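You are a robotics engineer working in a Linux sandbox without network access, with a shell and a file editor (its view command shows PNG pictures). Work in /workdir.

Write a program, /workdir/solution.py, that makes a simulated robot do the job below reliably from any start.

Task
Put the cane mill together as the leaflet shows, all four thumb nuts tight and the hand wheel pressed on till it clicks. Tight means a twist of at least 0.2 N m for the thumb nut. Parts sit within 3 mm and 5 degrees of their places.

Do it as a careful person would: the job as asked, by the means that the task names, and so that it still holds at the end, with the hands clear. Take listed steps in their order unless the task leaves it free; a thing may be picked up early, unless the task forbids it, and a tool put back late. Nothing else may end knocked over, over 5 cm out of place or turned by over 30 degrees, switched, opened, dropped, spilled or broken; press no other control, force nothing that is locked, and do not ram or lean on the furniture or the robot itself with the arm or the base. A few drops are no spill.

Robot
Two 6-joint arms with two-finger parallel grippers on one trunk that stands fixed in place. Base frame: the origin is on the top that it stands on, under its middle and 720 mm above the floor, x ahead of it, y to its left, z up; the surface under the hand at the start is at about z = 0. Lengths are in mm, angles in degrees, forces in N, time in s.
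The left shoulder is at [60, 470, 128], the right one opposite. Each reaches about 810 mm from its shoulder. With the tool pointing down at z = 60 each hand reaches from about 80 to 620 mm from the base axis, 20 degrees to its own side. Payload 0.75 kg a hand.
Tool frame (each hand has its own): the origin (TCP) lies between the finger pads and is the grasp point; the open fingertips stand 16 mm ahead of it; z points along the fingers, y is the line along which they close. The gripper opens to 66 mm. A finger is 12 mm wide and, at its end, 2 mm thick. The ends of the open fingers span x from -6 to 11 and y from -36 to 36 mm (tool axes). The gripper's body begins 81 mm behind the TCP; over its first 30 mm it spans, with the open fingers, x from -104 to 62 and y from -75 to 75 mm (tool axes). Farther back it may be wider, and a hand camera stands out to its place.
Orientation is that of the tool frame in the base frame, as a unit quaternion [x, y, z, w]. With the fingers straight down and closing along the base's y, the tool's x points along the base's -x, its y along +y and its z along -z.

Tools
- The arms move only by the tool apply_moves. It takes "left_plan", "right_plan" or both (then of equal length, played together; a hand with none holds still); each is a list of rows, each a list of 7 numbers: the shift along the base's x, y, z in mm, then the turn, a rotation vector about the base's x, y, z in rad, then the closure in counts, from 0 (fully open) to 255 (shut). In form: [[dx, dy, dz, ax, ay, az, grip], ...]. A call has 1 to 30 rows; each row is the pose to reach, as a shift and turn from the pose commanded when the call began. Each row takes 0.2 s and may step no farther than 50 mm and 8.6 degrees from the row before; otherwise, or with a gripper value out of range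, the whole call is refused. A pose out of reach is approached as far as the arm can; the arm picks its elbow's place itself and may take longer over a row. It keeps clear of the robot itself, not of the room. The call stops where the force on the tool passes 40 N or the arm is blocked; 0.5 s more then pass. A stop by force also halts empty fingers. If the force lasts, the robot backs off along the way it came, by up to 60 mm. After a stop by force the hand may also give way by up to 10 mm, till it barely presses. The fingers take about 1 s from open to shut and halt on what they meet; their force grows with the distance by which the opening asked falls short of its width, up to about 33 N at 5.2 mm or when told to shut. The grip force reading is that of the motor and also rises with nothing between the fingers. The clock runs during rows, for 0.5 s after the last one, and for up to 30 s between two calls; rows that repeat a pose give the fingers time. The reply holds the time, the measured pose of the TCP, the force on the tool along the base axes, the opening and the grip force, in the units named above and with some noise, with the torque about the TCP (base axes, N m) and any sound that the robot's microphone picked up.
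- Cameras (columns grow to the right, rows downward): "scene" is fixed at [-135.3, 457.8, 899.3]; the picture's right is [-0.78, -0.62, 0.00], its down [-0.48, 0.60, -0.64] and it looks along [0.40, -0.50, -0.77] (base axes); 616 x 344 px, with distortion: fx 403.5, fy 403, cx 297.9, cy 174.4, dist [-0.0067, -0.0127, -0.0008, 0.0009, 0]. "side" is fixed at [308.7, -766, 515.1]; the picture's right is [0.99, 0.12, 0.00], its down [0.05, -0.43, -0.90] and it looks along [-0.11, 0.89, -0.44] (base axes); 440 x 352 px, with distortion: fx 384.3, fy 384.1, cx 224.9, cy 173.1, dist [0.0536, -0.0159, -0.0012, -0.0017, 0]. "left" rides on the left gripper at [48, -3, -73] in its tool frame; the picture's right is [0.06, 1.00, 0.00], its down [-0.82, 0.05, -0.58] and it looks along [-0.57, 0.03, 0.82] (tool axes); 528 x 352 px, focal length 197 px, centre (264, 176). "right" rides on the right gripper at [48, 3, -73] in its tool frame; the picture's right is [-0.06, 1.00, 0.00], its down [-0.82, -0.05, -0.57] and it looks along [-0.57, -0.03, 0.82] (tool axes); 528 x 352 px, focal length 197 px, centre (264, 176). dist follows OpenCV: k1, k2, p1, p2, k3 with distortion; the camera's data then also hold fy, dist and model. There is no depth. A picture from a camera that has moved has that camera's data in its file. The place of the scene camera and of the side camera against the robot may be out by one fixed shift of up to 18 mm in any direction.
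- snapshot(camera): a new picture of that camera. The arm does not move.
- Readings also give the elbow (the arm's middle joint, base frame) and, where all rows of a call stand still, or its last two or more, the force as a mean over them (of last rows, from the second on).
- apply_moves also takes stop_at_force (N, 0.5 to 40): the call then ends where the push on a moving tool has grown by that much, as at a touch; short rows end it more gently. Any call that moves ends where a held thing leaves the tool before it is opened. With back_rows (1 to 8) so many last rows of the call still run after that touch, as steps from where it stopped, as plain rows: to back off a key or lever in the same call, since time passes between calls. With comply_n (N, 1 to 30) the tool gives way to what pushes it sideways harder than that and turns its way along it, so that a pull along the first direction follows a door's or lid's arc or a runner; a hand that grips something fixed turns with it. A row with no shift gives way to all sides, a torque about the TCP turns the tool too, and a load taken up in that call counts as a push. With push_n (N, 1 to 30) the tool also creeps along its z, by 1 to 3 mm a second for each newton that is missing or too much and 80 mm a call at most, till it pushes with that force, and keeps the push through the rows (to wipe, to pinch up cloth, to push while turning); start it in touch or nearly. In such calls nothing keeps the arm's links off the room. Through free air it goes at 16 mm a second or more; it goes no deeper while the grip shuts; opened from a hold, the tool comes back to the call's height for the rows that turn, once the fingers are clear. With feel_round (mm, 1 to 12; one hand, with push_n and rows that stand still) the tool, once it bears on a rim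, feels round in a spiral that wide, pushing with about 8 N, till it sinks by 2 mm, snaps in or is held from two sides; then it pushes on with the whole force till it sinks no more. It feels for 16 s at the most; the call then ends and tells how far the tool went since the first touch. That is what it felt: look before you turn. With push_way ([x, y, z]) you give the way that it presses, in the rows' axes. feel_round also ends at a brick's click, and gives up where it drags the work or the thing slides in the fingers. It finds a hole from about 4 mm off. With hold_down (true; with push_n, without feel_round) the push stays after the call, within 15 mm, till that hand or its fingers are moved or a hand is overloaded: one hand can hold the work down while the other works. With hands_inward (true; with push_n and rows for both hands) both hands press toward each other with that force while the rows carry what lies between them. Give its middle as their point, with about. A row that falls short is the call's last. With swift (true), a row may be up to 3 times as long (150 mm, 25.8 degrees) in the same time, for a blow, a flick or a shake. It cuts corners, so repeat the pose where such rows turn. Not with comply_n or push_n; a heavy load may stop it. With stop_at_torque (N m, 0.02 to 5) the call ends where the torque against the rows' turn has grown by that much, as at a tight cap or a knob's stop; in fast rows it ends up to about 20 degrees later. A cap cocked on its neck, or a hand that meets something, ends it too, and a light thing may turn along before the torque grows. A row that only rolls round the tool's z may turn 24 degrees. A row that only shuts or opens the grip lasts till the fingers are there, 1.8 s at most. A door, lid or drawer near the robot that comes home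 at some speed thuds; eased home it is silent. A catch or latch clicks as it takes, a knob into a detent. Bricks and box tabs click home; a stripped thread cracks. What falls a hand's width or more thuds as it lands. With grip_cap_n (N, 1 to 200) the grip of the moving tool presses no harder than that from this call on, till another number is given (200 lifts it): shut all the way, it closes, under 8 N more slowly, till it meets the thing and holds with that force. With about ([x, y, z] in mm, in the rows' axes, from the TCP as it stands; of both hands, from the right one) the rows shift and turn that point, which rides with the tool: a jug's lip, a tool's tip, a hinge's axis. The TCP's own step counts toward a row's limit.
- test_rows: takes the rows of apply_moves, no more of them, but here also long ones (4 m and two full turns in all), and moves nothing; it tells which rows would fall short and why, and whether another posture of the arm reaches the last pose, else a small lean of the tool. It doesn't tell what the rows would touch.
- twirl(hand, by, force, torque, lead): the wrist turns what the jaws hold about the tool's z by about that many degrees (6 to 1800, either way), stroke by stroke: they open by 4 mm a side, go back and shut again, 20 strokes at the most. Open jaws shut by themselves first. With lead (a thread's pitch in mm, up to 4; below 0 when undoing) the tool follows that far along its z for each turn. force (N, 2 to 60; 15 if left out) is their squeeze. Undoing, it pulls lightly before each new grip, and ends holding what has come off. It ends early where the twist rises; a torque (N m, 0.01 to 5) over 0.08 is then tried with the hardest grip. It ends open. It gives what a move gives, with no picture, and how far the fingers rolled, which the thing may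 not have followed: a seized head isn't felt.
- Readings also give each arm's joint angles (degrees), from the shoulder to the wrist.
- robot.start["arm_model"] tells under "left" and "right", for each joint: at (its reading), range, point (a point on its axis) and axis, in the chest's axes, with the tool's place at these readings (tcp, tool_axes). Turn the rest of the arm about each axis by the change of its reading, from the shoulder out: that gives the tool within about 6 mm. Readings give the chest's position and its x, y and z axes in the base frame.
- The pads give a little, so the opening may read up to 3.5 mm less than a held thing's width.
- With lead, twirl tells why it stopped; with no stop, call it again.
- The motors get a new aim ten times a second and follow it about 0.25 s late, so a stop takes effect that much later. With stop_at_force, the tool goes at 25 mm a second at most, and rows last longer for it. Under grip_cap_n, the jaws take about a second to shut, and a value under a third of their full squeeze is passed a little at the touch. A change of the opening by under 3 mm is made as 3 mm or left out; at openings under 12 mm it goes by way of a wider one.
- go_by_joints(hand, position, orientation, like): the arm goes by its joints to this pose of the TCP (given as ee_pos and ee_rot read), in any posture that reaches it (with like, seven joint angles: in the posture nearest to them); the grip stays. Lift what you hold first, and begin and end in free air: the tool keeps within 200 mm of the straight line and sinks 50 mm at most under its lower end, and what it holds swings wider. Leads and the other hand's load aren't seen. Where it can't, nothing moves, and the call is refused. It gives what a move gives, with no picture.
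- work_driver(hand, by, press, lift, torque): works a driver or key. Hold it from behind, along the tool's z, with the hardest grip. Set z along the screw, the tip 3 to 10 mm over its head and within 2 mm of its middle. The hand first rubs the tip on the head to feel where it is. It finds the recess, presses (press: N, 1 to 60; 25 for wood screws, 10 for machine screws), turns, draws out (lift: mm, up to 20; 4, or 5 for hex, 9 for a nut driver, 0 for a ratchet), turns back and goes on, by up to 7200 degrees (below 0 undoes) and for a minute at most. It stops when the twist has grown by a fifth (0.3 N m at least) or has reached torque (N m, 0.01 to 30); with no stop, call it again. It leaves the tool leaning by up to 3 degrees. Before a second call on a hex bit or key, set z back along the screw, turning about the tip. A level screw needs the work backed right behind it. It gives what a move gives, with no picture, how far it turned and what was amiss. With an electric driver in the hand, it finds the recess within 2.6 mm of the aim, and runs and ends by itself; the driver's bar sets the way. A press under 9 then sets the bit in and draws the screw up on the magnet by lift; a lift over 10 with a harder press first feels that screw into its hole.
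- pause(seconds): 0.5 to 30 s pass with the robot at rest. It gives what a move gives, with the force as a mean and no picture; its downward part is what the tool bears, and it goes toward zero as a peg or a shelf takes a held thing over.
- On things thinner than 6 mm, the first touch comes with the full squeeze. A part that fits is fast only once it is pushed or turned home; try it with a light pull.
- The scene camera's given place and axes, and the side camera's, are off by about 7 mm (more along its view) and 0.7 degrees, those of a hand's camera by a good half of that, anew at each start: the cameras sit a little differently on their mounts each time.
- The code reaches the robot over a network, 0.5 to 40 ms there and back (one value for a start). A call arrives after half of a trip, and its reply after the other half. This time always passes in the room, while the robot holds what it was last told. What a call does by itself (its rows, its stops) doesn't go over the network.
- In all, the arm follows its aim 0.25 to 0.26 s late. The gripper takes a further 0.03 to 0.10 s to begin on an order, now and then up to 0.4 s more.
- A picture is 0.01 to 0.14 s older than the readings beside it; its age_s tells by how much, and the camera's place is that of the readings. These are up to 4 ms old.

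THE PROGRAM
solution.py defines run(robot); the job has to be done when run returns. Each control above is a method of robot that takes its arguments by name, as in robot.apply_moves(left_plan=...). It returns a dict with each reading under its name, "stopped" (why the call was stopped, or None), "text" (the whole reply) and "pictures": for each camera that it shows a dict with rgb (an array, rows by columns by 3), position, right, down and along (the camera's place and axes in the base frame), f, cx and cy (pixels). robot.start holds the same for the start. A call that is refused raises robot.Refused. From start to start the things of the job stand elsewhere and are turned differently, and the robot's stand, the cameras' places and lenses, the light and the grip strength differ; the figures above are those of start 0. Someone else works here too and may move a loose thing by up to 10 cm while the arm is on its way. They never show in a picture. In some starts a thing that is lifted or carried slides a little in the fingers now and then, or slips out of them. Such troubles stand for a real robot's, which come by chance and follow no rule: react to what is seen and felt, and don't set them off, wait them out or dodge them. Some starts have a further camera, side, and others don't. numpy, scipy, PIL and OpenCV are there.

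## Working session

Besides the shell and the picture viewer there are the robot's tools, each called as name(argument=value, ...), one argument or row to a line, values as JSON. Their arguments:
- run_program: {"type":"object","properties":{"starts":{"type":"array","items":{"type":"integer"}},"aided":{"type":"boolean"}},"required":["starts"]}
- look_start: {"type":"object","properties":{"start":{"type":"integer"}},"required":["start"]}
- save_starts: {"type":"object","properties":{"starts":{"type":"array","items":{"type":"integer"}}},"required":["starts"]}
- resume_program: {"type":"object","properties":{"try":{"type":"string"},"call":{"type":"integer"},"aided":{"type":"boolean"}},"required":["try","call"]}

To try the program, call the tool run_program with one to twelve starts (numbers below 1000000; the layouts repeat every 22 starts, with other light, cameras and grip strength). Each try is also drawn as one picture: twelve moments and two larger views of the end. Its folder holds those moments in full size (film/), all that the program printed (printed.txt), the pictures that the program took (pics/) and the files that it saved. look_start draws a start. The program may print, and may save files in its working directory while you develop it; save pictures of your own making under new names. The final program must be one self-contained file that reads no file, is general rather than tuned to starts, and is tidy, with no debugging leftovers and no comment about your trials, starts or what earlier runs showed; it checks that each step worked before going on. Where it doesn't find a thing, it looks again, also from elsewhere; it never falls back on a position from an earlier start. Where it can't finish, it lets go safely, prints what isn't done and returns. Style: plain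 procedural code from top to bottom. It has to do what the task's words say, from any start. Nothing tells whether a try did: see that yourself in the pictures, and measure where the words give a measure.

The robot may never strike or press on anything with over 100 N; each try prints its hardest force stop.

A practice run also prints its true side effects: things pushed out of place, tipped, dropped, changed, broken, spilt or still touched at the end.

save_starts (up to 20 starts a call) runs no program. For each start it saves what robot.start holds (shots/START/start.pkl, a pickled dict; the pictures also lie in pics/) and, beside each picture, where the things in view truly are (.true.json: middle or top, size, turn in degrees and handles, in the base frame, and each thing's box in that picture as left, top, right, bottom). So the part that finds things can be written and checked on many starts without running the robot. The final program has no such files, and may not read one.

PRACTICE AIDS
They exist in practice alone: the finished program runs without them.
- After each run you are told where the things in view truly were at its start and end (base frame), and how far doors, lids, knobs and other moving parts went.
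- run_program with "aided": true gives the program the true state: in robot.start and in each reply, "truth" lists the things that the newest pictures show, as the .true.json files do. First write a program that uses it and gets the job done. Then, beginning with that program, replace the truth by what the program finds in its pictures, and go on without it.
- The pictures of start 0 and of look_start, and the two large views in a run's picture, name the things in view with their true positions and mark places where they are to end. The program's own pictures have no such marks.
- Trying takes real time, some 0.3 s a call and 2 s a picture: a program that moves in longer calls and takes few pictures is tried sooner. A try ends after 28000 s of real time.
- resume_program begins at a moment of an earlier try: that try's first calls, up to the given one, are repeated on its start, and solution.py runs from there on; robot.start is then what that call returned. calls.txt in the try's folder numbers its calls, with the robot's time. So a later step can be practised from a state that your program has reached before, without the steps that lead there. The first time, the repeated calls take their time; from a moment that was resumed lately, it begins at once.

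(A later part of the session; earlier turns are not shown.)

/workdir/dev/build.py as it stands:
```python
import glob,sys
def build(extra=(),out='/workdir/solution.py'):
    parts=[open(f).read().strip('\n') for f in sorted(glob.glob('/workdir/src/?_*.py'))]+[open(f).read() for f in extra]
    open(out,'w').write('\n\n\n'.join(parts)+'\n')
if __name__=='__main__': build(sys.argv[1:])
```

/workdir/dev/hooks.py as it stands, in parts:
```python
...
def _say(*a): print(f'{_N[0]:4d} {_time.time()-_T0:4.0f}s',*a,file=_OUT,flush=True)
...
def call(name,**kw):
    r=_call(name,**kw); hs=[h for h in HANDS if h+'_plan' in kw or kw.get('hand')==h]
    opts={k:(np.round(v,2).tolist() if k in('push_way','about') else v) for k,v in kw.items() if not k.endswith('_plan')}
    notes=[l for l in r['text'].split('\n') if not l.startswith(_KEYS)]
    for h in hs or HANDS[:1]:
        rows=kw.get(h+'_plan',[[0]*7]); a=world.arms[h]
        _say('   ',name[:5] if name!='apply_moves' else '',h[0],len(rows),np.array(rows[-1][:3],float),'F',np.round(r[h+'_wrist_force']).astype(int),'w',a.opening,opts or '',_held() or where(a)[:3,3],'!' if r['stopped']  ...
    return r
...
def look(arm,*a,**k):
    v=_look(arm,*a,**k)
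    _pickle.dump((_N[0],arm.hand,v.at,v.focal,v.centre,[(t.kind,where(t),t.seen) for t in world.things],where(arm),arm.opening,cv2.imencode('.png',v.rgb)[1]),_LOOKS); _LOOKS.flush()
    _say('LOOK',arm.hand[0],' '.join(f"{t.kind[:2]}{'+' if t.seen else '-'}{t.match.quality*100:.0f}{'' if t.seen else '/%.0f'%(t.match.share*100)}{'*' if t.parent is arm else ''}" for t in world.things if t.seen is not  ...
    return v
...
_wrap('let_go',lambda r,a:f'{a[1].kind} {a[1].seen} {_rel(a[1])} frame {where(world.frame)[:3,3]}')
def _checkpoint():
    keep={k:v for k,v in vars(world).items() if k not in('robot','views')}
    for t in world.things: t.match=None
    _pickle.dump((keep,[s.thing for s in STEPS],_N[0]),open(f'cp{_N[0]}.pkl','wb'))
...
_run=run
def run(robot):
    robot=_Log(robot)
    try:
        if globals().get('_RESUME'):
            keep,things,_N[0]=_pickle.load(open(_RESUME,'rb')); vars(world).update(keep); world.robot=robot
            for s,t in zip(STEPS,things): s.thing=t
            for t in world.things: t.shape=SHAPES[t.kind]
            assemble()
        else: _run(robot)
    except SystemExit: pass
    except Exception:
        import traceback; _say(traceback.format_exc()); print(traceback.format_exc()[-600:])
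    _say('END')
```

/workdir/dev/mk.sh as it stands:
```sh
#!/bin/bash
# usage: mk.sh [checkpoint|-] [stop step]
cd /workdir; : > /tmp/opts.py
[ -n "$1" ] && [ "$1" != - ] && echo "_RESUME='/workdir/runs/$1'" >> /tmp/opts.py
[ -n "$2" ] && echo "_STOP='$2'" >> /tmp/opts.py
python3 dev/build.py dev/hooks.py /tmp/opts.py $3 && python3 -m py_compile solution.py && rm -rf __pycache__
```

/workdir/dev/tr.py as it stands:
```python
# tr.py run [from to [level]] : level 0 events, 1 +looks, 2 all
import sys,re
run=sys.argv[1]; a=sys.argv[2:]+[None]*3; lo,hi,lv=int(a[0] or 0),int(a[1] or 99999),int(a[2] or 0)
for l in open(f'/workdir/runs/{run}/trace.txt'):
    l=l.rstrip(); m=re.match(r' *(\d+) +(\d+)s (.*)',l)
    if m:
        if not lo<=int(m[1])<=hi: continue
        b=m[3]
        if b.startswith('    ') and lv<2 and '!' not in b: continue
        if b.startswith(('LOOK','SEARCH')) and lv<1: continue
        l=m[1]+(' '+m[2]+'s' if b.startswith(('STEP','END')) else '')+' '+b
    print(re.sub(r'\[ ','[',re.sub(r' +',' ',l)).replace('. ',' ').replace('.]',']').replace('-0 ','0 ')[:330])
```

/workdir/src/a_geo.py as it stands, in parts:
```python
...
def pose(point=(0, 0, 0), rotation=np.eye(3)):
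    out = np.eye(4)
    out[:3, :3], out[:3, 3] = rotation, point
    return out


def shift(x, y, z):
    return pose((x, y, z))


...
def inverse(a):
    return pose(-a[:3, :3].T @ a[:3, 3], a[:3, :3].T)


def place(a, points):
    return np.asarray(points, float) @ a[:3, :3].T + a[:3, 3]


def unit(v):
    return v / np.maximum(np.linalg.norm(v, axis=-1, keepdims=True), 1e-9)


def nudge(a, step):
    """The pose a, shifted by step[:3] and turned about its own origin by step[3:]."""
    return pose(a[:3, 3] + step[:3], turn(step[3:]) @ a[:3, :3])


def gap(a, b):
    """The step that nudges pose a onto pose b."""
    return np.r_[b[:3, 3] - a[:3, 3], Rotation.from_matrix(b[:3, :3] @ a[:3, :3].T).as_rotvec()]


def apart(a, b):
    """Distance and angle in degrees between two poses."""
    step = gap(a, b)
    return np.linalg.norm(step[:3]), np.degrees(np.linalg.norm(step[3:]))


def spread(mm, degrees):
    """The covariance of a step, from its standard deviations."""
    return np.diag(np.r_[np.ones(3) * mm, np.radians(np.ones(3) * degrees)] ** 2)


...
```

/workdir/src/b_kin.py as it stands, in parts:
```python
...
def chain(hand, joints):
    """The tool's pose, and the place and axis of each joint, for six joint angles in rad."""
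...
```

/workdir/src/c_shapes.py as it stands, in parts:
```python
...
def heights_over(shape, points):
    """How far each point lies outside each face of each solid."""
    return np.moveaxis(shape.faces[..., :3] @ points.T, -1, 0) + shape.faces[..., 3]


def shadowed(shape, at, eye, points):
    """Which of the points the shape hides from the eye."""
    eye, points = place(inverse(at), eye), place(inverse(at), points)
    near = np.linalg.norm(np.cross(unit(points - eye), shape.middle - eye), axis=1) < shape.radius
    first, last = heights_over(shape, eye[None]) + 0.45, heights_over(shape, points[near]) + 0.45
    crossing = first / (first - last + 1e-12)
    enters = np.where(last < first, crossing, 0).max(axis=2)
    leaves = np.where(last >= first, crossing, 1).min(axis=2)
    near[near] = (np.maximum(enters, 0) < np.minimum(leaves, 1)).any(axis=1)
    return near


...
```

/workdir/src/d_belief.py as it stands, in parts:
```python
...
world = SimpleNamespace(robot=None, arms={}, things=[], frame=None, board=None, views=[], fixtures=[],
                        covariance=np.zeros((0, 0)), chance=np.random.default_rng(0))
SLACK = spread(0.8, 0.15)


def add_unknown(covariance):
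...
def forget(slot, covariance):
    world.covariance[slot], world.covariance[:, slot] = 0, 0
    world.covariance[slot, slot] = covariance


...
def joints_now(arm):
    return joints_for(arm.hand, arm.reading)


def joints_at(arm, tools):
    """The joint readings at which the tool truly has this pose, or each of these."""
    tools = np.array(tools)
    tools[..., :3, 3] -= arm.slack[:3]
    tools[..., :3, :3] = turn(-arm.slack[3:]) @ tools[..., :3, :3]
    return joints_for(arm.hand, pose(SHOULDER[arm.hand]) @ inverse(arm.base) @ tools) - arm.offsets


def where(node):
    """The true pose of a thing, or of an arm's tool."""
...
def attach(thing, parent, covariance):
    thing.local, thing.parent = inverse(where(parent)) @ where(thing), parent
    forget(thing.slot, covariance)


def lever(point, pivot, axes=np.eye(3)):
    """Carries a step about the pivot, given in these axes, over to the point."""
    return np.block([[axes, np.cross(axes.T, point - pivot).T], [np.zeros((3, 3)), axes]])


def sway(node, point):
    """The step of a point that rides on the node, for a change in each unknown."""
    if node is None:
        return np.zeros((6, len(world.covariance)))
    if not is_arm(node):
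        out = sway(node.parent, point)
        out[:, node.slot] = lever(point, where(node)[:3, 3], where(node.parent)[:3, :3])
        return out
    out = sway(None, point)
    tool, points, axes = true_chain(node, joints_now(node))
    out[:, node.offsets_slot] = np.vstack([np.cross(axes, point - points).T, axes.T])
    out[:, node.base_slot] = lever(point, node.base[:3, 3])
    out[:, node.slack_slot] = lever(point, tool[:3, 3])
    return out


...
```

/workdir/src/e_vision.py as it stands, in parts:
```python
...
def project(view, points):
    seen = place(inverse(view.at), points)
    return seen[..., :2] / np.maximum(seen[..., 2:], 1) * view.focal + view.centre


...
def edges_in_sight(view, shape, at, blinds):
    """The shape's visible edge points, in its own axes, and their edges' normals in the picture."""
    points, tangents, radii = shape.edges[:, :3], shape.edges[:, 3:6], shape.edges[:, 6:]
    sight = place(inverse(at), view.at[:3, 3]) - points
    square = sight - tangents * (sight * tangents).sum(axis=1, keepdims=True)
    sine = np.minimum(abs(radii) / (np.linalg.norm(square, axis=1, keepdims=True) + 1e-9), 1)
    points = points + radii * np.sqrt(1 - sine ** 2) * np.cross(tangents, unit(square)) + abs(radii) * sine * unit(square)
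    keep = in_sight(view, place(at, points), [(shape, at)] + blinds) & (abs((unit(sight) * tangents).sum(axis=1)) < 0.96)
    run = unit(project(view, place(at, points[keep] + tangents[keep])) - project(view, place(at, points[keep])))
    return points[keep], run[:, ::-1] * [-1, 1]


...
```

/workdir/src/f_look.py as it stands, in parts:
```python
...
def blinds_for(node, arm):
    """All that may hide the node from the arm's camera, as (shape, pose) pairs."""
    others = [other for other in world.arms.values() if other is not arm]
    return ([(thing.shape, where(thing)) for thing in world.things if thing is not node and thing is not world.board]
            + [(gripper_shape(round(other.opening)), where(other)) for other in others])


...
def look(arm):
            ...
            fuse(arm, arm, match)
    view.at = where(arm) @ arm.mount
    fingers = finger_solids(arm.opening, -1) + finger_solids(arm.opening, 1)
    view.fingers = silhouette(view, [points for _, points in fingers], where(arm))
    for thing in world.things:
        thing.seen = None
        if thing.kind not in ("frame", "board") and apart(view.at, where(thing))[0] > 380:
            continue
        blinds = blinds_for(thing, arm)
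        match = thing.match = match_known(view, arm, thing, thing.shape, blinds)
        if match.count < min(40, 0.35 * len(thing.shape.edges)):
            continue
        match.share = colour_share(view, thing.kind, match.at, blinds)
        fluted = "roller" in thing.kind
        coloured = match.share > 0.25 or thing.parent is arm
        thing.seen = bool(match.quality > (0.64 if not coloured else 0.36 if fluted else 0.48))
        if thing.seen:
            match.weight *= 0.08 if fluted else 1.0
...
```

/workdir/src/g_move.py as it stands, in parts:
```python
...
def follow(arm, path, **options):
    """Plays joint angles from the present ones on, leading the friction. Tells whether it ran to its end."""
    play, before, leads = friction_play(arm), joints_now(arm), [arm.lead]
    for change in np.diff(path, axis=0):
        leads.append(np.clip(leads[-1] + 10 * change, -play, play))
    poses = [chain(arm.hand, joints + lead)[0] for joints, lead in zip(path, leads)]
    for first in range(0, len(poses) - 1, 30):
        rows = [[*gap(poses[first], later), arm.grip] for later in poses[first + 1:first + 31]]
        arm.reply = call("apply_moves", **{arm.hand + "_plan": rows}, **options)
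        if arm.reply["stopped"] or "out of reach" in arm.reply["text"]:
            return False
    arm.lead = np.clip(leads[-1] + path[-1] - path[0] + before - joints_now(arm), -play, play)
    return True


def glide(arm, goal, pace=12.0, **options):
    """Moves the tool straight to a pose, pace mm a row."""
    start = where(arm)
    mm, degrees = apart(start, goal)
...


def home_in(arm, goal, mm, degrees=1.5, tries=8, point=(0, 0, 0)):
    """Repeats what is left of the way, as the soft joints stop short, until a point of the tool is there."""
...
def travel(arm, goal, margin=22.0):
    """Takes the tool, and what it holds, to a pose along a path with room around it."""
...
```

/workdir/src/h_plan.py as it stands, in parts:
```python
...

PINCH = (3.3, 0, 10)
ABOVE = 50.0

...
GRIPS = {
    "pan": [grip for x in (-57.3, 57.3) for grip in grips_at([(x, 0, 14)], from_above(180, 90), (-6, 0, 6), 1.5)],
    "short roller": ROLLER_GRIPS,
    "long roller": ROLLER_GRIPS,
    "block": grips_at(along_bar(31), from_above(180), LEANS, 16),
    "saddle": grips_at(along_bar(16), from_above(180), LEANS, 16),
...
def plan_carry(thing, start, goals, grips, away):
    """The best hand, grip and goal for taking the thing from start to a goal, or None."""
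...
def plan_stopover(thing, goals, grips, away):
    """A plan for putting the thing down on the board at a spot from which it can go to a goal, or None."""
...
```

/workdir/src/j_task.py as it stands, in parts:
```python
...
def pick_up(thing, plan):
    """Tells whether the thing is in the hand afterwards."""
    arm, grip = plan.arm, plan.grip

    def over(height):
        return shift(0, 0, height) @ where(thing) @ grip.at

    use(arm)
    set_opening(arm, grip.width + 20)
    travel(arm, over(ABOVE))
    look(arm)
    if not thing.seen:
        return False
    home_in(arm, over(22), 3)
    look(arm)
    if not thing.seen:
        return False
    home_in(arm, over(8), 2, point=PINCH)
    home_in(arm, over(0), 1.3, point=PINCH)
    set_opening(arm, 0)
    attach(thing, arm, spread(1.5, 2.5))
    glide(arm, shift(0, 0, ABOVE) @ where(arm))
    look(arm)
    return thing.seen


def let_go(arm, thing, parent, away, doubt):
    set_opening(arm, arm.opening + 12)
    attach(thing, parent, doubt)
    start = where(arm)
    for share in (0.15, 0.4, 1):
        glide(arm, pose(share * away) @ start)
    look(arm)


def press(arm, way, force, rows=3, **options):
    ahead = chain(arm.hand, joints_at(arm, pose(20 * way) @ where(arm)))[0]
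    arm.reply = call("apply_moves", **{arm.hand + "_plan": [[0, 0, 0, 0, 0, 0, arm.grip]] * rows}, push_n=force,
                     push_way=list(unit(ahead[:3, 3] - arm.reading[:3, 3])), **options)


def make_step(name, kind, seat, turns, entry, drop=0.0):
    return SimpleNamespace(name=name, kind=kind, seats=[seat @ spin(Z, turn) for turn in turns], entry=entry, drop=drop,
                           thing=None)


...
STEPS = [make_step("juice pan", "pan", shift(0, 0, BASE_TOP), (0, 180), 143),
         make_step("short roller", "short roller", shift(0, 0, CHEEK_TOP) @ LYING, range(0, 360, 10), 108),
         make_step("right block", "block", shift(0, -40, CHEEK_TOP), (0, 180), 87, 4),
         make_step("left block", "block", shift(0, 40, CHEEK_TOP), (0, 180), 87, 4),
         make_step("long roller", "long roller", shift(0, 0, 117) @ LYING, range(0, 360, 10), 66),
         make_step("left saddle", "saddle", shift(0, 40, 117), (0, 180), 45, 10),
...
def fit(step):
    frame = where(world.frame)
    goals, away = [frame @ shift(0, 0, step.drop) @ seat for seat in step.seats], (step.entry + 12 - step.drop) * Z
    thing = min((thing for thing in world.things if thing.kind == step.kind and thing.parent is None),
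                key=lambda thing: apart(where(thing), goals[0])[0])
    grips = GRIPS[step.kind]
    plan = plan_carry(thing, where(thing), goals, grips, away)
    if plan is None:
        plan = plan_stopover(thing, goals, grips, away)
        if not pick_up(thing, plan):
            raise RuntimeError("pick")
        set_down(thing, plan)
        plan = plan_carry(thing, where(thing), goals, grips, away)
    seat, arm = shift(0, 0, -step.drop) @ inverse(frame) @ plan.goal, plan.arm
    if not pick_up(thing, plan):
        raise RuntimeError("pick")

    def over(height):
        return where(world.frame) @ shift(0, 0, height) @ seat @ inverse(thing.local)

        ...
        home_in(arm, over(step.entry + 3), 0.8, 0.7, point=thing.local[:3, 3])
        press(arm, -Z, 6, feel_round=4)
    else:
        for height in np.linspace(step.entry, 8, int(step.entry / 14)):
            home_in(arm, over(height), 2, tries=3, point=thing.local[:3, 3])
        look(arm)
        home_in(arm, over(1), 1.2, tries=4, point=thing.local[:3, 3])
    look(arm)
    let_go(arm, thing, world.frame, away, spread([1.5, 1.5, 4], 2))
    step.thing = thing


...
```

View /tmp/m.png

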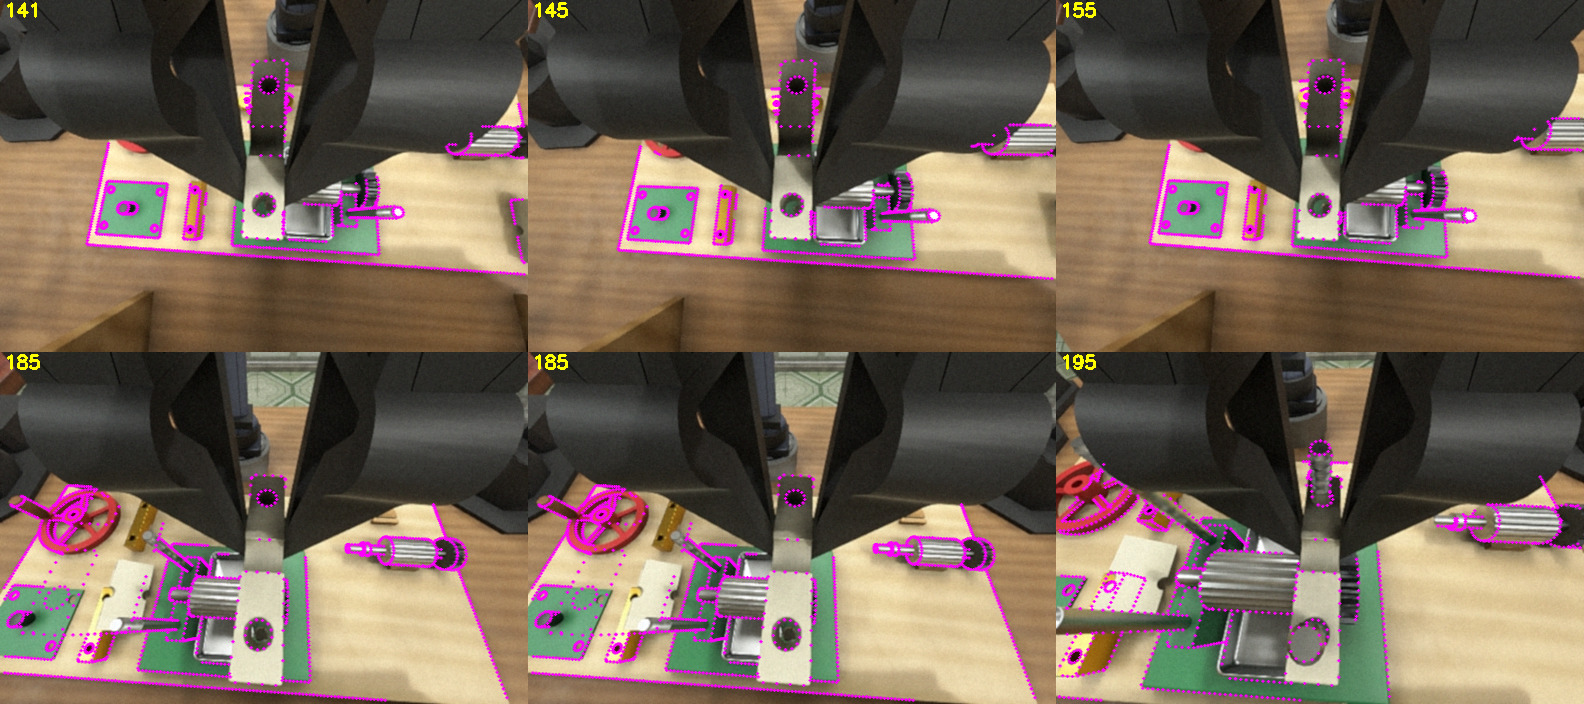

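```bash
cd /workdir && sed -n '153,155p;193,195p' runs/017_start0/calls.txt; python3 - <<'E'
p='dev/tr.py'; s=open(p).read()
s=s.replace("    print(re.sub","    elif hi<9999: continue\n    print(re.sub"); open(p,'w').write(s)
p='dev/hooks.py'; s=open(p).read()
s=s.replace("_say(traceback.format_exc()); print(traceback.format_exc()[-600:])","e=_sys.exc_info(); _say('ERROR',repr(e[1]),[f'{f.name}:{f.lineno}' for f in traceback.extract_tb(e[2]) if f.name!='g'])")
s=s.replace("opts or ''","' '.join(f'{k}={v}' for k,v in opts.items() if k!='push_way')")
open(p,'w').write(s)
p='src/g_move.py'; s=open(p).read()
s=s.replace("""    arm.lead = np.clip(leads[-1] + path[-1] - path[0] + before - joints_now(arm), -play, play)
""","""    moved = joints_now(arm) - before
    arm.lead = np.clip(leads[-1] + (3 * moved if "push_n" in options else path[-1] - path[0] - moved), -play, play)
""")
open(p,'w').write(s)
p='src/j_task.py'; s=open(p).read()
old=s[s.index('def press('):s.index('def make_step')]
s=s.replace(old,'''def press(arm, goal, way, force, **options):
    """Glides to the goal while pushing that way with that force."""
    ahead = chain(arm.hand, joints_at(arm, pose(20 * way) @ where(arm)))[0]
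    return glide(arm, goal, push_n=force, push_way=list(unit(ahead[:3, 3] - arm.reading[:3, 3])), **options)


''')
open(p,'w').write(s)
E
cat > /tmp/x2.py <<'E'
def assemble():
    step=STEPS[2]; frame=where(world.frame)
    goals, away = [frame @ shift(0, 0, step.drop) @ seat for seat in step.seats], (step.entry + 12 - step.drop) * Z
    thing = min((thing for thing in world.things if thing.kind == step.kind and thing.parent is None), key=lambda thing: apart(where(thing), goals[0])[0])
    plan = plan_carry(thing, where(thing), goals, GRIPS['block'], away)
    seat, arm = shift(0, 0, -step.drop) @ inverse(frame) @ plan.goal, plan.arm
    pick_up(thing,plan)
    def over(height): return where(world.frame) @ shift(0, 0, height) @ seat @ inverse(thing.local)
    def off(): return (inverse(where(world.frame))@where(thing))[:3,3]-seat[:3,3]
    travel(arm, over(step.entry + 15)); look(arm)
    for trial in range(9):
        _say('TRIAL',trial)
        home_in(arm, over(step.entry + 7), 2.5, point=thing.local[:3, 3]); look(arm)
        seq=[off()]
        for i in range(10):
            press(arm, over(off()[2]), -Z, (2,4,7)[trial%3]); seq.append(off())
            if off()[2]<step.entry-4: break
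        _say('RES',(2,4,7)[trial%3],*[np.round(s,1) for s in seq])
        look(arm)
        while off()[2]<step.entry+8: glide(arm,over(off()[2]+18))
        glide(arm,shift(*world.chance.normal(0,6,2),0)@over(step.entry+25)); look(arm)
        _say('HELD',gap(inverse(plan.grip.at),thing.local)*[1,1,1,57,57,57],where(world.frame)[:3,3])
E
dev/mk.sh 017_start0/cp127.pkl "" /tmp/x2.py
```

```text
153 220.6 s apply_moves
154 237.9 s apply_moves
155 237.9 s snapshot
193 275.9 s apply_moves
194 288.4 s apply_moves
195 288.4 s snapshot
```

resume_program(
  try="017_start0",
  call=127,
)

```text
start 0: the program ran to its end; ended at 305 s after 149 calls; force stops 0; side effects: mill block1 is still touched; picture: runs/018_start0/film.png
truly, at the start (base frame, mm): cane mill frame middle [266.0, -3.0, 93.0], turned -94.0 degrees; short roller middle [127.0, 234.0, 35.0], turned -4.0 degrees; long roller middle [201.0, 227.0, 35.0], turned -4.0 degrees; juice pan middle [307.0, 155.0, 24.0], turned -94.0 degrees; nylon block middle [321.0, 284.0, 33.0], turned -94.0 degrees; brass saddle middle [286.0, -157.0, 24.0], turned -94.0 degrees; nylon block middle [317.0, 229.0, 33.0], turned -94.0 degrees; brass saddle middle [152.0, -148.0, 24.0], turned -94.0 degrees; mill cover middle [283.0, -260.0, 23.0], turned -94.0 degrees; thumb nut middle [131.0, 96.0, 20.0], turned -94.0 degrees; thumb nut middle [127.0, 36.0, 20.0], turned -94.0 degrees; thumb nut middle [123.0, -24.0, 20.0], turned -94.0 degrees; thumb nut middle [119.0, -84.0, 20.0], turned -94.0 degrees; hand wheel middle [140.0, -252.0, 41.0], turned -94.0 degrees; cane mill leaflet middle [497.0, 23.0, 333.0], turned -88.0 degrees; cane mill board middle [222.0, 0.0, 12.0], turned -94.0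 degrees
truly, at the end (base frame, mm): cane mill frame middle [267.0, -3.0, 93.0], turned -94.0 degrees; short roller middle [267.0, 2.0, 86.0], turned -4.0 degrees; long roller middle [201.0, 225.0, 35.0], turned -4.0 degrees; juice pan middle [267.0, -3.0, 44.0], turned -93.0 degrees; nylon block middle [321.0, 284.0, 33.0], turned -94.0 degrees; brass saddle middle [286.0, -157.0, 24.0], turned -94.0 degrees; nylon block middle [261.0, -54.0, 214.0], turned -94.0 degrees; brass saddle middle [152.0, -148.0, 24.0], turned -94.0 degrees; mill cover middle [283.0, -260.0, 23.0], turned -94.0 degrees; thumb nut middle [131.0, 96.0, 20.0], turned -94.0 degrees; thumb nut middle [127.0, 36.0, 20.0], turned -94.0 degrees; thumb nut middle [123.0, -24.0, 20.0], turned -94.0 degrees; thumb nut middle [119.0, -84.0, 20.0], turned -94.0 degrees; hand wheel middle [140.0, -252.0, 41.0], turned -94.0 degrees; cane mill leaflet middle [497.0, 23.0, 333.0], turned -88.0 degrees; cane mill board middle [222.0, 0.0, 12.0], turned -94.0 degrees
```

```bash
cd /workdir && ls runs | tail -1; python3 dev/tr.py $(ls runs | tail -1)
```

```text
018_start0
141 PICK_UP 7.3s True block left cost 7.3 grip 2.0 z[23.4 -1.3 -52.3] goal [267.4 -38.9 90.9] slip [-0.3 -2.4 1.1 2.9 0.8 1.6]
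143 TRIAL 0
158 RES 2 [0.7 0.1 92.9] [-0.7 0.3 89.6] [-0.7 0.6 90.3] [0.1 -1.1 87.8] [-0.1 -1.1 91.7] [1.2 -0.3 87.7] [0.8 0.6 87.7] [-0.5 1.2 86.4] [0.6 -2.2 90.8] [0.1 -2.7 90.2] [0.1 -0.3 87.5]
162 HELD [0.1 -2.5 0.7 3 0.7 1.5] [269.9 1 11.9]
162 TRIAL 1
176 RES 4 [-1.9 -0.8 93 ] [-0.1 0.5 87.7] [0.4 0.8 87.1] [0 -2.2 87.8] [-0.7 -1.3 87.4] [-0.6 -1.4 87.4] [-0.6 -1.4 87.4] [-0.6 -0.4 87.6] [-0.5 -0.1 87.7] [1.1 2.3 85.4] [1.1 1.1 77.7]
181 HELD [0.1 -2.5 0.7 3 0.8 1.4] [269.9 1 11.9]
181 TRIAL 2
190 RES 7 [1 0 93.9] [-0.2 0.5 90.7] [-1.5 -2.7 89.2] [-0.5 -1.7 88.3] [0.1 0.8 87.5] [1.6 0.7 86 ] [1.4 0.8 80.1]
194 HELD [0.1 -2.5 0.7 3 0.7 1.4] [269.9 1 11.9]
194 TRIAL 3
207 RES 2 [1.1 -0.2 93.9] [1.4 0.8 91.4] [0.7 0.1 93.3] [0.1 -3.5 88.1] [0.6 0.2 87.7] [0.4 0.8 87 ] [0.6 1 86.6] [1.2 0.8 86.9] [1.7 0.5 86.7] [1.7 0.5 86.7] [1.6 0.4 86.7]
211 HELD [0.1 -2.4 0.7 3 0.7 1.4] [269.9 1 11.9]
211 TRIAL 4
219 RES 4 [0.9 0.2 94.8] [1.1 0.5 92.7] [0.2 0.5 91 ] [0.1 -0.7 90.2] [-0.2 -0.4 88.8] [0.6 0.6 84.7] [0.2 0.7 80.7]
223 HELD [0.1 -2.4 0.6 3 0.7 1.3] [269.8 1 11.9]
223 TRIAL 5
229 RES 7 [-1.3 -0.3 95 ] [1.2 1 91.4] [0.3 -0.2 94.5] [0.6 -2.1 90.9] [-0.9 2.7 82.9]
233 HELD [0 -2.4 0.6 3 0.6 1.3] [269.8 1 11.8]
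233 TRIAL 6
243 RES 2 [-0.2 0 93.7] [0.1 0.7 88.6] [1.2 1.1 86.6] [0.9 -0.8 89.8] [-0.7 -1.4 87.6] [-0.3 -0.3 87.1] [0.6 2.9 82.1]
247 HELD [0 -2.4 0.6 3 0.6 1.3] [269.8 1 11.8]
247 TRIAL 7
258 RES 4 [-0.4 0.2 92.8] [0.6 -1 90.2] [-0.3 1.7 88 ] [0 0.2 87.3] [-0.4 -0.3 87.6] [-0.4 -1 87.9] [-0.4 -1 87.7] [0.8 2.5 83.9] [0.9 1.7 81.3]
262 HELD [0 -2.4 0.6 3 0.6 1.3] [269.8 1 11.8]
262 TRIAL 8
272 RES 7 [0.9 -0.2 96.2] [-0.4 -1.8 94.3] [-1.6 3 87.9] [-0.3 1.4 86.3] [0.1 1.1 86.4] [1.4 1.1 84.8] [1.4 0.6 78.5]
276 HELD [0 -2.4 0.6 3 0.6 1.3] [269.8 1 11.8]
276 156s END
```

```bash
cd /workdir && python3 dev/see.py 018_start0 141,141p,143,143p,176,176p 6 3.4 225,40,305,270
```

```text
(no output)
```

View /tmp/m.png

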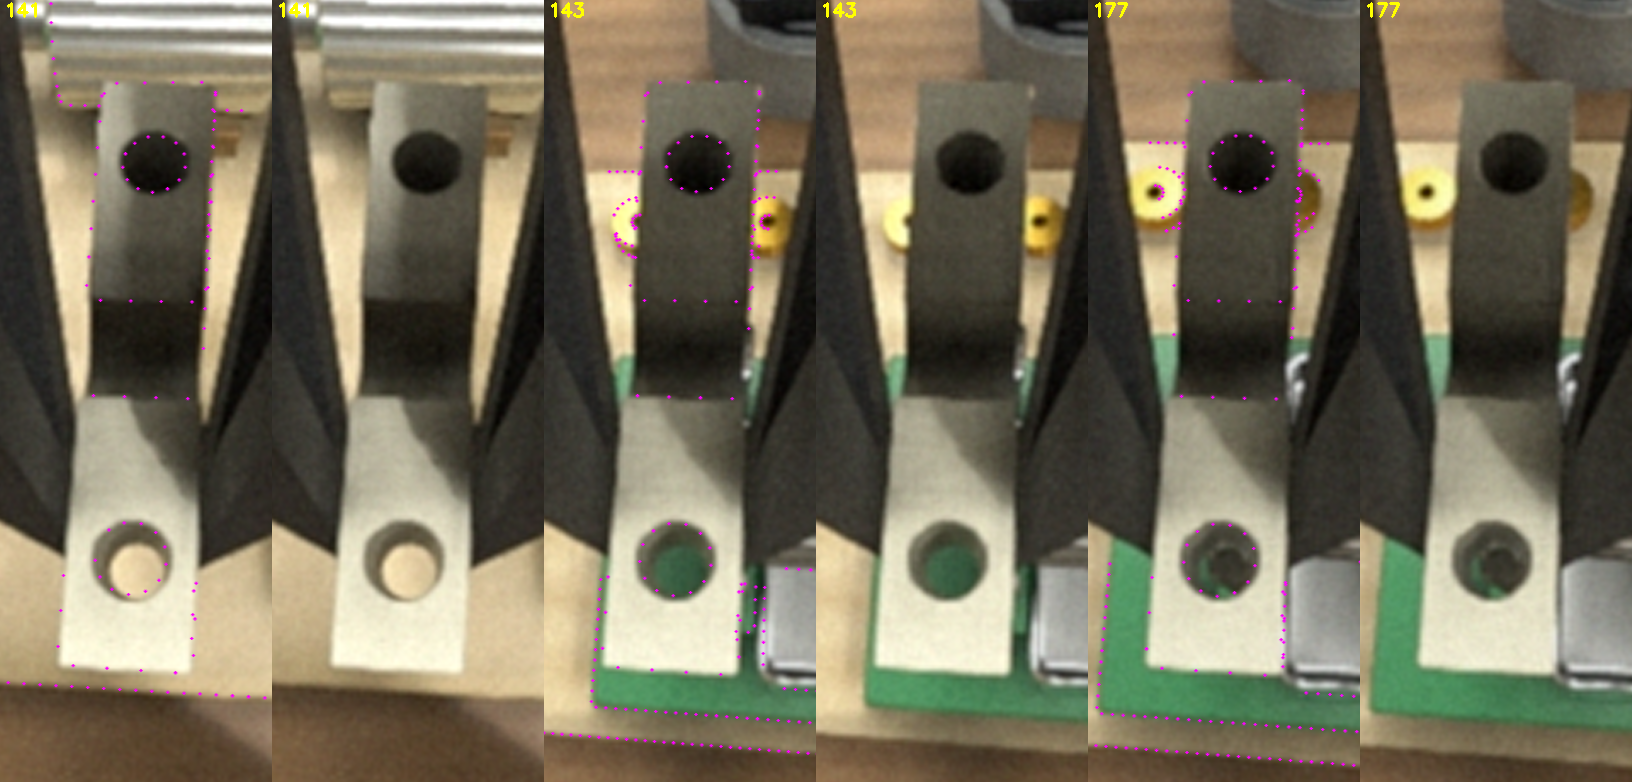

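```bash
cd /workdir && python3 - <<'E'
p='src/c_shapes.py'; s=open(p).read()
s=s.replace('''def shadowed(shape, at, eye, points):
    """Which of the points the shape hides from the eye."""''','''def shadowed(shape, at, eye, points, grown=-0.45):
    """Which of the points the shape, grown by that much, hides from the eye."""''')
s=s.replace("heights_over(shape, eye[None]) + 0.45, heights_over(shape, points[near]) + 0.45","heights_over(shape, eye[None]) - grown, heights_over(shape, points[near]) - grown")
open(p,'w').write(s)
p='src/e_vision.py'; s=open(p).read()
s=s.replace("""    run = unit(project(view, place(at, points[keep] + tangents""","""    keep[keep] = ~shadowed(shape, at, view.at[:3, 3], place(at, points[keep] + 9 * unit(sight[keep])), 0.4)
    run = unit(project(view, place(at, points[keep] + tangents""")
open(p,'w').write(s)
p='src/d_belief.py'; s=open(p).read()
s=s.replace('''def sway(node, point):''','''def square_in_grip(thing, mm, degrees):
    """The pads hold a thing square and midway between them; it may slide and turn along them by about so much."""
    ideal = inverse(thing.grip.at)
    free = lever(ideal[:3, 3], PINCH)[:, [0, 2, 4]] * [mm, mm, np.radians(degrees)]
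    if thing.kind not in ("pan", "block", "saddle"):
        free = np.column_stack([free, np.r_[0, 0, 0, np.radians(degrees) * ideal[:3, 2]]])
    weights = np.array([1, 1, 1, 30, 30, 30])
    step = free @ np.linalg.lstsq(free * weights[:, None], gap(ideal, thing.local) * weights, rcond=None)[0]
    thing.local = nudge(ideal, step)
    tilt = lever(thing.local[:3, 3], PINCH)
    forget(thing.slot, free @ free.T + tilt @ spread(0.4, [0.3, 0.3, 0.7]) @ tilt.T)


def sway(node, point):''')
s=s.replace("SLACK = spread(0.8, 0.15)\n","SLACK = spread(0.8, 0.15)\nPINCH = np.array([3.3, 0, 10])\n")
open(p,'w').write(s)
p='src/h_plan.py'; s=open(p).read()
s=s.replace("PINCH = (3.3, 0, 10)\n","")
open(p,'w').write(s)
p='src/f_look.py'; s=open(p).read()
s=s.replace("""        blinds = blinds_for(thing, arm)
""","""        if thing.parent is arm:
            square_in_grip(thing, 2.0, 3.0)
        blinds = blinds_for(thing, arm)
""")
open(p,'w').write(s)
p='src/j_task.py'; s=open(p).read()
s=s.replace("""    attach(thing, arm, spread(1.5, 2.5))
""","""    thing.grip = grip
    attach(thing, arm, spread(1.5, 2.5))
""")
open(p,'w').write(s)
E
dev/mk.sh 017_start0/cp127.pkl "" /tmp/x2.py
```

```text
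(no output)
```

resume_program(
  try="017_start0",
  call=127,
)

```text
start 0: the program ran to its end; ended at 305 s after 143 calls; force stops 0; side effects: mill block1 is still touched; picture: runs/019_start0/film.png
truly, at the start (base frame, mm): cane mill frame middle [266.0, -3.0, 93.0], turned -94.0 degrees; short roller middle [127.0, 234.0, 35.0], turned -4.0 degrees; long roller middle [201.0, 227.0, 35.0], turned -4.0 degrees; juice pan middle [307.0, 155.0, 24.0], turned -94.0 degrees; nylon block middle [321.0, 284.0, 33.0], turned -94.0 degrees; brass saddle middle [286.0, -157.0, 24.0], turned -94.0 degrees; nylon block middle [317.0, 229.0, 33.0], turned -94.0 degrees; brass saddle middle [152.0, -148.0, 24.0], turned -94.0 degrees; mill cover middle [283.0, -260.0, 23.0], turned -94.0 degrees; thumb nut middle [131.0, 96.0, 20.0], turned -94.0 degrees; thumb nut middle [127.0, 36.0, 20.0], turned -94.0 degrees; thumb nut middle [123.0, -24.0, 20.0], turned -94.0 degrees; thumb nut middle [119.0, -84.0, 20.0], turned -94.0 degrees; hand wheel middle [140.0, -252.0, 41.0], turned -94.0 degrees; cane mill leaflet middle [497.0, 23.0, 333.0], turned -88.0 degrees; cane mill board middle [222.0, 0.0, 12.0], turned -94.0 degrees
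truly, at the end (base frame, mm): cane mill frame middle [266.0, -3.0, 93.0], turned -94.0 degrees; short roller middle [267.0, 2.0, 86.0], turned -4.0 degrees; long roller middle [201.0, 225.0, 35.0], turned -4.0 degrees; juice pan middle [267.0, -2.0, 44.0], turned -93.0 degrees; nylon block middle [321.0, 284.0, 33.0], turned -94.0 degrees; brass saddle middle [286.0, -157.0, 24.0], turned -94.0 degrees; nylon block middle [266.0, -50.0, 217.0], turned -94.0 degrees; brass saddle middle [152.0, -148.0, 24.0], turned -94.0 degrees; mill cover middle [283.0, -260.0, 23.0], turned -94.0 degrees; thumb nut middle [131.0, 96.0, 20.0], turned -94.0 degrees; thumb nut middle [127.0, 36.0, 20.0], turned -94.0 degrees; thumb nut middle [123.0, -24.0, 20.0], turned -94.0 degrees; thumb nut middle [119.0, -84.0, 20.0], turned -94.0 degrees; hand wheel middle [140.0, -252.0, 41.0], turned -94.0 degrees; cane mill leaflet middle [497.0, 23.0, 333.0], turned -88.0 degrees; cane mill board middle [222.0, 0.0, 12.0], turned -94.0 degrees
```

```bash
cd /workdir && ls runs | tail -1; python3 dev/tr.py $(ls runs | tail -1) | grep -v TRIAL
```

```text
019_start0
139 PICK_UP 8.7s True block left cost 7.3 grip 2.0 z[23.4 -1.3 -52.3] goal [267.4 -38.9 90.9] slip [1.4 0.3 -0.5 0 0.5 -0.3]
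153 RES 2 [-0.4 -0.2 95.1] [1.5 1.4 93.8] [-0.7 0.4 91.8] [0.3 -1.9 96.3] [0.5 -0.2 89 ] [-1 0.7 84.8] [-0.6 0.7 84.4] [1 0.1 85.4] [0.9 -1 82.3]
157 HELD [1.8 0 -1.1 0 0.3 -0.1] [269.9 0.9 11.9]
166 RES 4 [1.2 0.6 93.5] [-0.2 -0.5 93.2] [0.9 0.6 89 ] [0.2 0.3 92.8] [0.2 -0.7 91.2] [-0.5 0.5 84.7] [-0.7 0.3 82.3]
170 HELD [1.8 0 -1 0 0.3 0 ] [269.8 0.9 11.8]
180 RES 7 [-0.8 -2 96.5] [0.4 -0.4 95.7] [0.9 -1.8 96.4] [0.2 -1.5 92.5] [-1.1 1.4 93.1] [1.1 -2.2 94.5] [-0.5 1.1 91.1] [0.4 -1.4 90.9] [-0.3 0.4 77.9]
184 HELD [2 0 -0.9 0 0.7 0 ] [269.8 0.9 11.8]
197 RES 2 [0.2 0.2 92.7] [-0.2 -0.1 97.9] [0.5 -0.1 89.5] [-0.2 0.1 87.7] [-0.5 0.4 87.5] [1.2 -1.5 87.1] [0.3 -0.4 89 ] [-0.5 -0.6 87.9] [0 0.7 85.2] [0.5 0.8 85.8] [-0.2 -1 85.6]
201 HELD [1.9 0 -1.1 0 0.4 -0.1] [269.8 0.9 11.8]
216 RES 4 [0.3 -0.5 94.8] [-0.3 -0.8 91.9] [-0.6 -0.2 90.4] [1 0.5 90.7] [0.8 0 90.2] [-0.2 0.3 87.5] [-0.6 -0.3 84.6] [0 -0.4 83.7] [0.4 -1 81.1]
220 HELD [2.1 0.1 -0.8 0 0.9 -0.2] [269.8 0.9 11.7]
224 RES 7 [1.6 2.2 94.1] [-1 0.4 86 ] [-0.5 0.5 81.9]
228 HELD [2.4 -0.1 -0.8 0 1.3 -0.1] [269.8 0.9 11.7]
240 RES 2 [1 -0.7 95.2] [0.4 0.6 94.6] [0.2 0.8 93.5] [-0.1 -0.4 93.2] [0.5 -2.3 92.4] [0.4 1.7 92 ] [0.7 1.9 89.6] [-1.5 -1 89.4] [-1.3 -0.7 88.3] [0.5 0.6 85.3] [0.4 0.6 85.4]
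244 HELD [2.1 0.1 -0.8 0 0.9 -0.2] [269.8 0.9 11.7]
253 RES 4 [-0.6 0.1 93.5] [0.3 -1.1 91.6] [-0.4 1 89.7] [0.6 0.9 89.5] [-0.1 0.3 82.6]
257 HELD [2.4 0 -0.8 0.1 1.3 -0.1] [269.8 0.9 11.7]
266 RES 7 [-0.3 -0.7 94.4] [0.3 1.1 90.7] [0.2 -0.2 88.5] [0.1 0.1 84.5] [-0.4 -0.5 84 ] [-0.2 -0.9 81.7]
270 HELD [2.3 -0.1 -0.8 0 1.1 0 ] [269.8 0.9 11.7]
270 80s END
```

```bash
cd /workdir && python3 - <<'E'
p='src/j_task.py'; s=open(p).read()
old=s[s.index('    travel(arm, over(step.entry + 15))'):s.index('def run(robot)')]
new='''    def height():
        return (inverse(where(world.frame)) @ where(thing))[2, 3] - seat[2, 3]

    point = thing.local[:3, 3]
    travel(arm, over(step.entry + 15))
    look(arm)
    home_in(arm, over(step.entry + 7), 2.5, point=point)
    look(arm)
    if step.kind in ("block", "saddle", "cover"):
        for attempt in range(16):
            if height() < step.entry - 5:
                break
            press(arm, over(max(height() - 3, step.entry - 5)), -Z, 5)
        else:
            raise RuntimeError("entry")
    for attempt in range(20):
        left = height() - step.drop
        if left < 1.5:
            break
        glide(arm, over(height() - min(left, max(14 if left > 20 else 0, 0.6 * left + 1))))
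    look(arm)
    let_go(arm, thing, world.frame, away, spread([1.5, 1.5, 4], 2))
    step.thing = thing


'''
s=s.replace(old,new)
s=s.replace('''    attach(thing, parent, doubt)
''','''    attach(thing, parent, doubt)
    if seat is not None:
        thing.local = seat
''').replace("def let_go(arm, thing, parent, away, doubt):","def let_go(arm, thing, parent, away, doubt, seat=None):").replace("spread([1.5, 1.5, 4], 2))\n    step.thing","spread([1.5, 1.5, 3], 2), seat)\n    step.thing")
s=s.replace("""    if plan is None:
        plan = plan_stopover(thing, goals, grips, away)
""","""    if plan is None:
        plan = plan_stopover(thing, goals, grips, away)
        if plan is None:
            raise RuntimeError("no plan")
""")
open(p,'w').write(s)
p='dev/hooks.py'; s=open(p).read()
s=s.replace("    except SystemExit: pass","        _checkpoint()\n    except SystemExit: pass")
open(p,'w').write(s)
E
dev/mk.sh 017_start0/cp127.pkl
```

```text
(no output)
```

resume_program(
  try="017_start0",
  call=127,
)

```text
start 0: the program ran to its end; ended at 487 s after 231 calls; force stops 0; side effects: none; picture: runs/020_start0/film.png
truly, at the start (base frame, mm): cane mill frame middle [266.0, -3.0, 93.0], turned -94.0 degrees; short roller middle [127.0, 234.0, 35.0], turned -4.0 degrees; long roller middle [201.0, 227.0, 35.0], turned -4.0 degrees; juice pan middle [307.0, 155.0, 24.0], turned -94.0 degrees; nylon block middle [321.0, 284.0, 33.0], turned -94.0 degrees; brass saddle middle [286.0, -157.0, 24.0], turned -94.0 degrees; nylon block middle [317.0, 229.0, 33.0], turned -94.0 degrees; brass saddle middle [152.0, -148.0, 24.0], turned -94.0 degrees; mill cover middle [283.0, -260.0, 23.0], turned -94.0 degrees; thumb nut middle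 [131.0, 96.0, 20.0], turned -94.0 degrees; thumb nut middle [127.0, 36.0, 20.0], turned -94.0 degrees; thumb nut middle [123.0, -24.0, 20.0], turned -94.0 degrees; thumb nut middle [119.0, -84.0, 20.0], turned -94.0 degrees; hand wheel middle [140.0, -252.0, 41.0], turned -94.0 degrees; cane mill leaflet middle [497.0, 23.0, 333.0], turned -88.0 degrees; cane mill board middle [222.0, 0.0, 12.0], turned -94.0 degrees
truly, at the end (base frame, mm): cane mill frame middle [266.0, -3.0, 93.0], turned -94.0 degrees; short roller middle [267.0, 2.0, 86.0], turned -4.0 degrees; long roller middle [266.0, -8.0, 128.0], turned -4.0 degrees; juice pan middle [267.0, -2.0, 44.0], turned -93.0 degrees; nylon block middle [268.0, 38.0, 108.0], turned -94.0 degrees; brass saddle middle [269.0, 38.0, 141.0], turned -94.0 degrees; nylon block middle [263.0, -42.0, 108.0], turned -94.0 degrees; brass saddle middle [263.0, -42.0, 141.0], turned -94.0 degrees; mill cover middle [266.0, -4.0, 164.0], turned -94.0 degrees; thumb nut middle [131.0, 96.0, 20.0], turned -94.0 degrees; thumb nut middle [127.0, 36.0, 20.0], turned -94.0 degrees; thumb nut middle [123.0, -24.0, 20.0], turned -94.0 degrees; thumb nut middle [119.0, -83.0, 20.0], turned -94.0 degrees; hand wheel middle [140.0, -252.0, 41.0], turned -94.0 degrees; cane mill board middle [222.0, 0.0, 12.0], turned -94.0 degrees
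```

```bash
cd /workdir && ls runs | tail -1; python3 dev/tr.py $(ls runs | tail -1)
```

```text
020_start0
127 0s STEP right block
140 PICK_UP 7.9s True block left cost 7.3 grip 2.0 z[23.4 -1.3 -52.3] goal [267.4 -38.9 90.9] slip [-0.9 -0.1 -0.3 0 0.2 0.2]
159 LET_GO 6.1s block True [0.9 -40.2 76.6] t[-0.2 -0.1] y-0.7 frame [269.9 1 11.9]
159 28s STEP left block
174 PICK_UP 9.1s True block left cost 1.6 grip 0.5 z[8 -0.4 -56.7] goal [272.1 40.8 90.9] slip [-2.1 0 0.3 0 -1.8 0.6]
191 LET_GO 3.9s block True [0.2 40.4 76.1] t[-0.3 0.5] y0.2 frame [269.9 1.2 11.8]
191 54s STEP long roller
203 PICK_UP 7.4s True long roller left cost 0.7 grip 0.0 z[10 -0.5 -56.4] goal [269.8 1.1 128.8] slip [-0.4 0 -1 0.1 0.2 -0.1]
219 LET_GO 2.9s long roller True [-0.3 3.7 117.5] ax[0.2 57.3 -0.3] frame [269.9 1.2 11.8]
219 73s STEP left saddle
219 PLAN_STOPOVER 14.5s right cost 12.7 grip 2.5 z[-13.6 27.1 -48.6] goal [188.7 156.2 11.9]
236 PICK_UP 13.6s True saddle right cost 12.7 grip 2.5 z[-13.6 27.1 -48.6] goal [188.7 156.2 11.9] slip [1.6 0.1 -0.7 -0.1 -0.1 0.2]
251 LET_GO 1.8s saddle True [-90.5 152.1 -2.3] t[-0.2 0.1] y-60.2 frame [269.9 1 11.8]
268 PICK_UP 8.6s True saddle left cost 4.6 grip 0.8 z[0 0 -57.3] goal [272.2 41.1 138.8] slip [-5.8 -0.2 -3.5 0.1 -0.1 0.4]
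288 LET_GO 2.3s saddle True [-0.4 40.7 117.8] t[0.3 -0.2] y0.1 frame [269.8 0.9 11.8]
288 134s STEP right saddle
303 PICK_UP 9.0s True saddle right cost 3.5 grip 0.9 z[-7.9 0.5 -56.7] goal [267.4 -39.2 138.7] slip [1.5 -0.2 -1.9 0 0.2 0.6]
324 LET_GO 4.9s saddle True [-1.2 -39.5 117.3] t[0 -0.3] y-0.0 frame [269.8 0.9 11.8]
324 159s STEP cover
339 PICK_UP 10.3s True cover right cost 3.8 grip 0.0 z[0 0 -57.3] goal [269.8 0.9 152.8] slip [1 0.1 -1.6 -0.1 0.3 -0.5]
356 LET_GO 2.3s cover True [-0.5 -0.9 141.9] t[-0.3 -0.2] y-0.2 frame [269.8 0.9 11.8]
358 183s END
```

```bash
cd /workdir && ls runs/020_start0/film runs/020_start0/*.pkl; python3 dev/see.py 020_start0 219p,288p,343,356 2 1.4; python3 dev/tr.py 020_start0 270 288 2
```

```text
runs/020_start0/cp127.pkl
runs/020_start0/cp159.pkl
runs/020_start0/cp191.pkl
runs/020_start0/cp219.pkl
runs/020_start0/cp288.pkl
runs/020_start0/cp324.pkl
runs/020_start0/cp358.pkl
runs/020_start0/looks.pkl

runs/020_start0/film:
00_193s.png
01_214s.png
02_226s.png
03_252s.png
04_266s.png
05_295s.png
06_316s.png
07_359s.png
08_381s.png
09_425s.png
10_448s.png
11_487s.png
270 l 2 [8.5 -15.6 -29.1] F [-3 5 -4] w 15.5 sa[4.8 34.8 175.7] t[2 -1.4] y0.4
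271 LOOK l fr+68 bo+80 sa+77* sa+61 pa+79 sh-61/8 lo+58 bl+67 sa[5.3 34.6 176.3] t[1.7 -1.2] y0.6
272 l 1 [-6.2 6.9 -5 ] F [6 -11 2] w 15.5 sa[4.6 40.4 162.6] t[0.6 -0.6] y0.4
273 l 1 [-4.9 0.1 6.6] F [7 -12 1] w 15.5 sa[0.9 40.2 165.4] t[-0.1 -0.4] y-0.0
274 l 1 [2.3 -0.9 8.7] F [1 -1 -6] w 15.5 sa[0.3 40 171.3] t[-0.4 0.3] y-0.0
275 LOOK l fr+67 bo+78 sa+76* sa+62 sh-58/10 lo+61 bl+64 sa[0.5 40 170.3] t[-0.5 0 ] y0.3
276 l 1 [1.4 1.5 -20.4] F [1 -3 1] w 15.5 push_n=5 sa[-1.5 40.3 162.8] t[0.3 -0.3] y-0.2
277 l 1 [0.7 1.6 11.2] F [5 -9 0] w 15.5 push_n=5 sa[-0.5 40.5 159.6] t[-0.3 0.4] y0.2
278 l 1 [2.3 -4.8 -10.4] F [-5 8 -5] w 15.5 push_n=5 sa[-0.4 40.4 157.5] t[-0.1 0.2] y-0.0
279 l 1 [0.6 -0.4 -0.6] F [-4 6 -4] w 15.5 push_n=5 sa[0.2 39.6 155.1] t[0 0.2] y-0.4
280 l 2 [-3.6 4.9 -10.2] F [6 -13 3] w 15.5 sa[-0.6 41.1 141.2] t[0.1 0.2] y0.2
281 l 1 [-2 -3.4 -20.1] F [1 -1 1] w 15.5 sa[-0.3 40.7 128.9] t[0.1 -0.1] y0.2
282 l 1 [-0.5 0.5 -5.6] F [0 1 0] w 15.5 sa[-0.3 40.9 124.3] t[0.2 -0.2] y0.0
283 LOOK l fr+70 bo+74 co+80 sa+75* lo+51 bl+72 sa[-0.6 40.6 125.6] t[2 -0] y0.1
284 l 1 [0 0 0] F [-1 4 0] w 27.5 sa[-1.4 41.9 124.6] t[2.1 -0.5] y0.1
285 l 1 [0.6 -0.9 13.3] F [-4 7 -3] w 27.5 [294 41.4 165.9]
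286 l 1 [3.1 1.5 10.4] F [-2 5 -2] w 27.5 [293.9 41.1 176.1]
287 l 3 [0.1 -0.4 25.8] F [-5 9 -4] w 27.5 [294 39.6 204 ]
288 LOOK l fr+71 bo+81 sa+67 sa+57 sh+71 lo+60 bl+69
288 LET_GO 2.3s saddle True [-0.4 40.7 117.8] t[0.3 -0.2] y0.1 frame [269.8 0.9 11.8]
288 134s STEP right saddle
```

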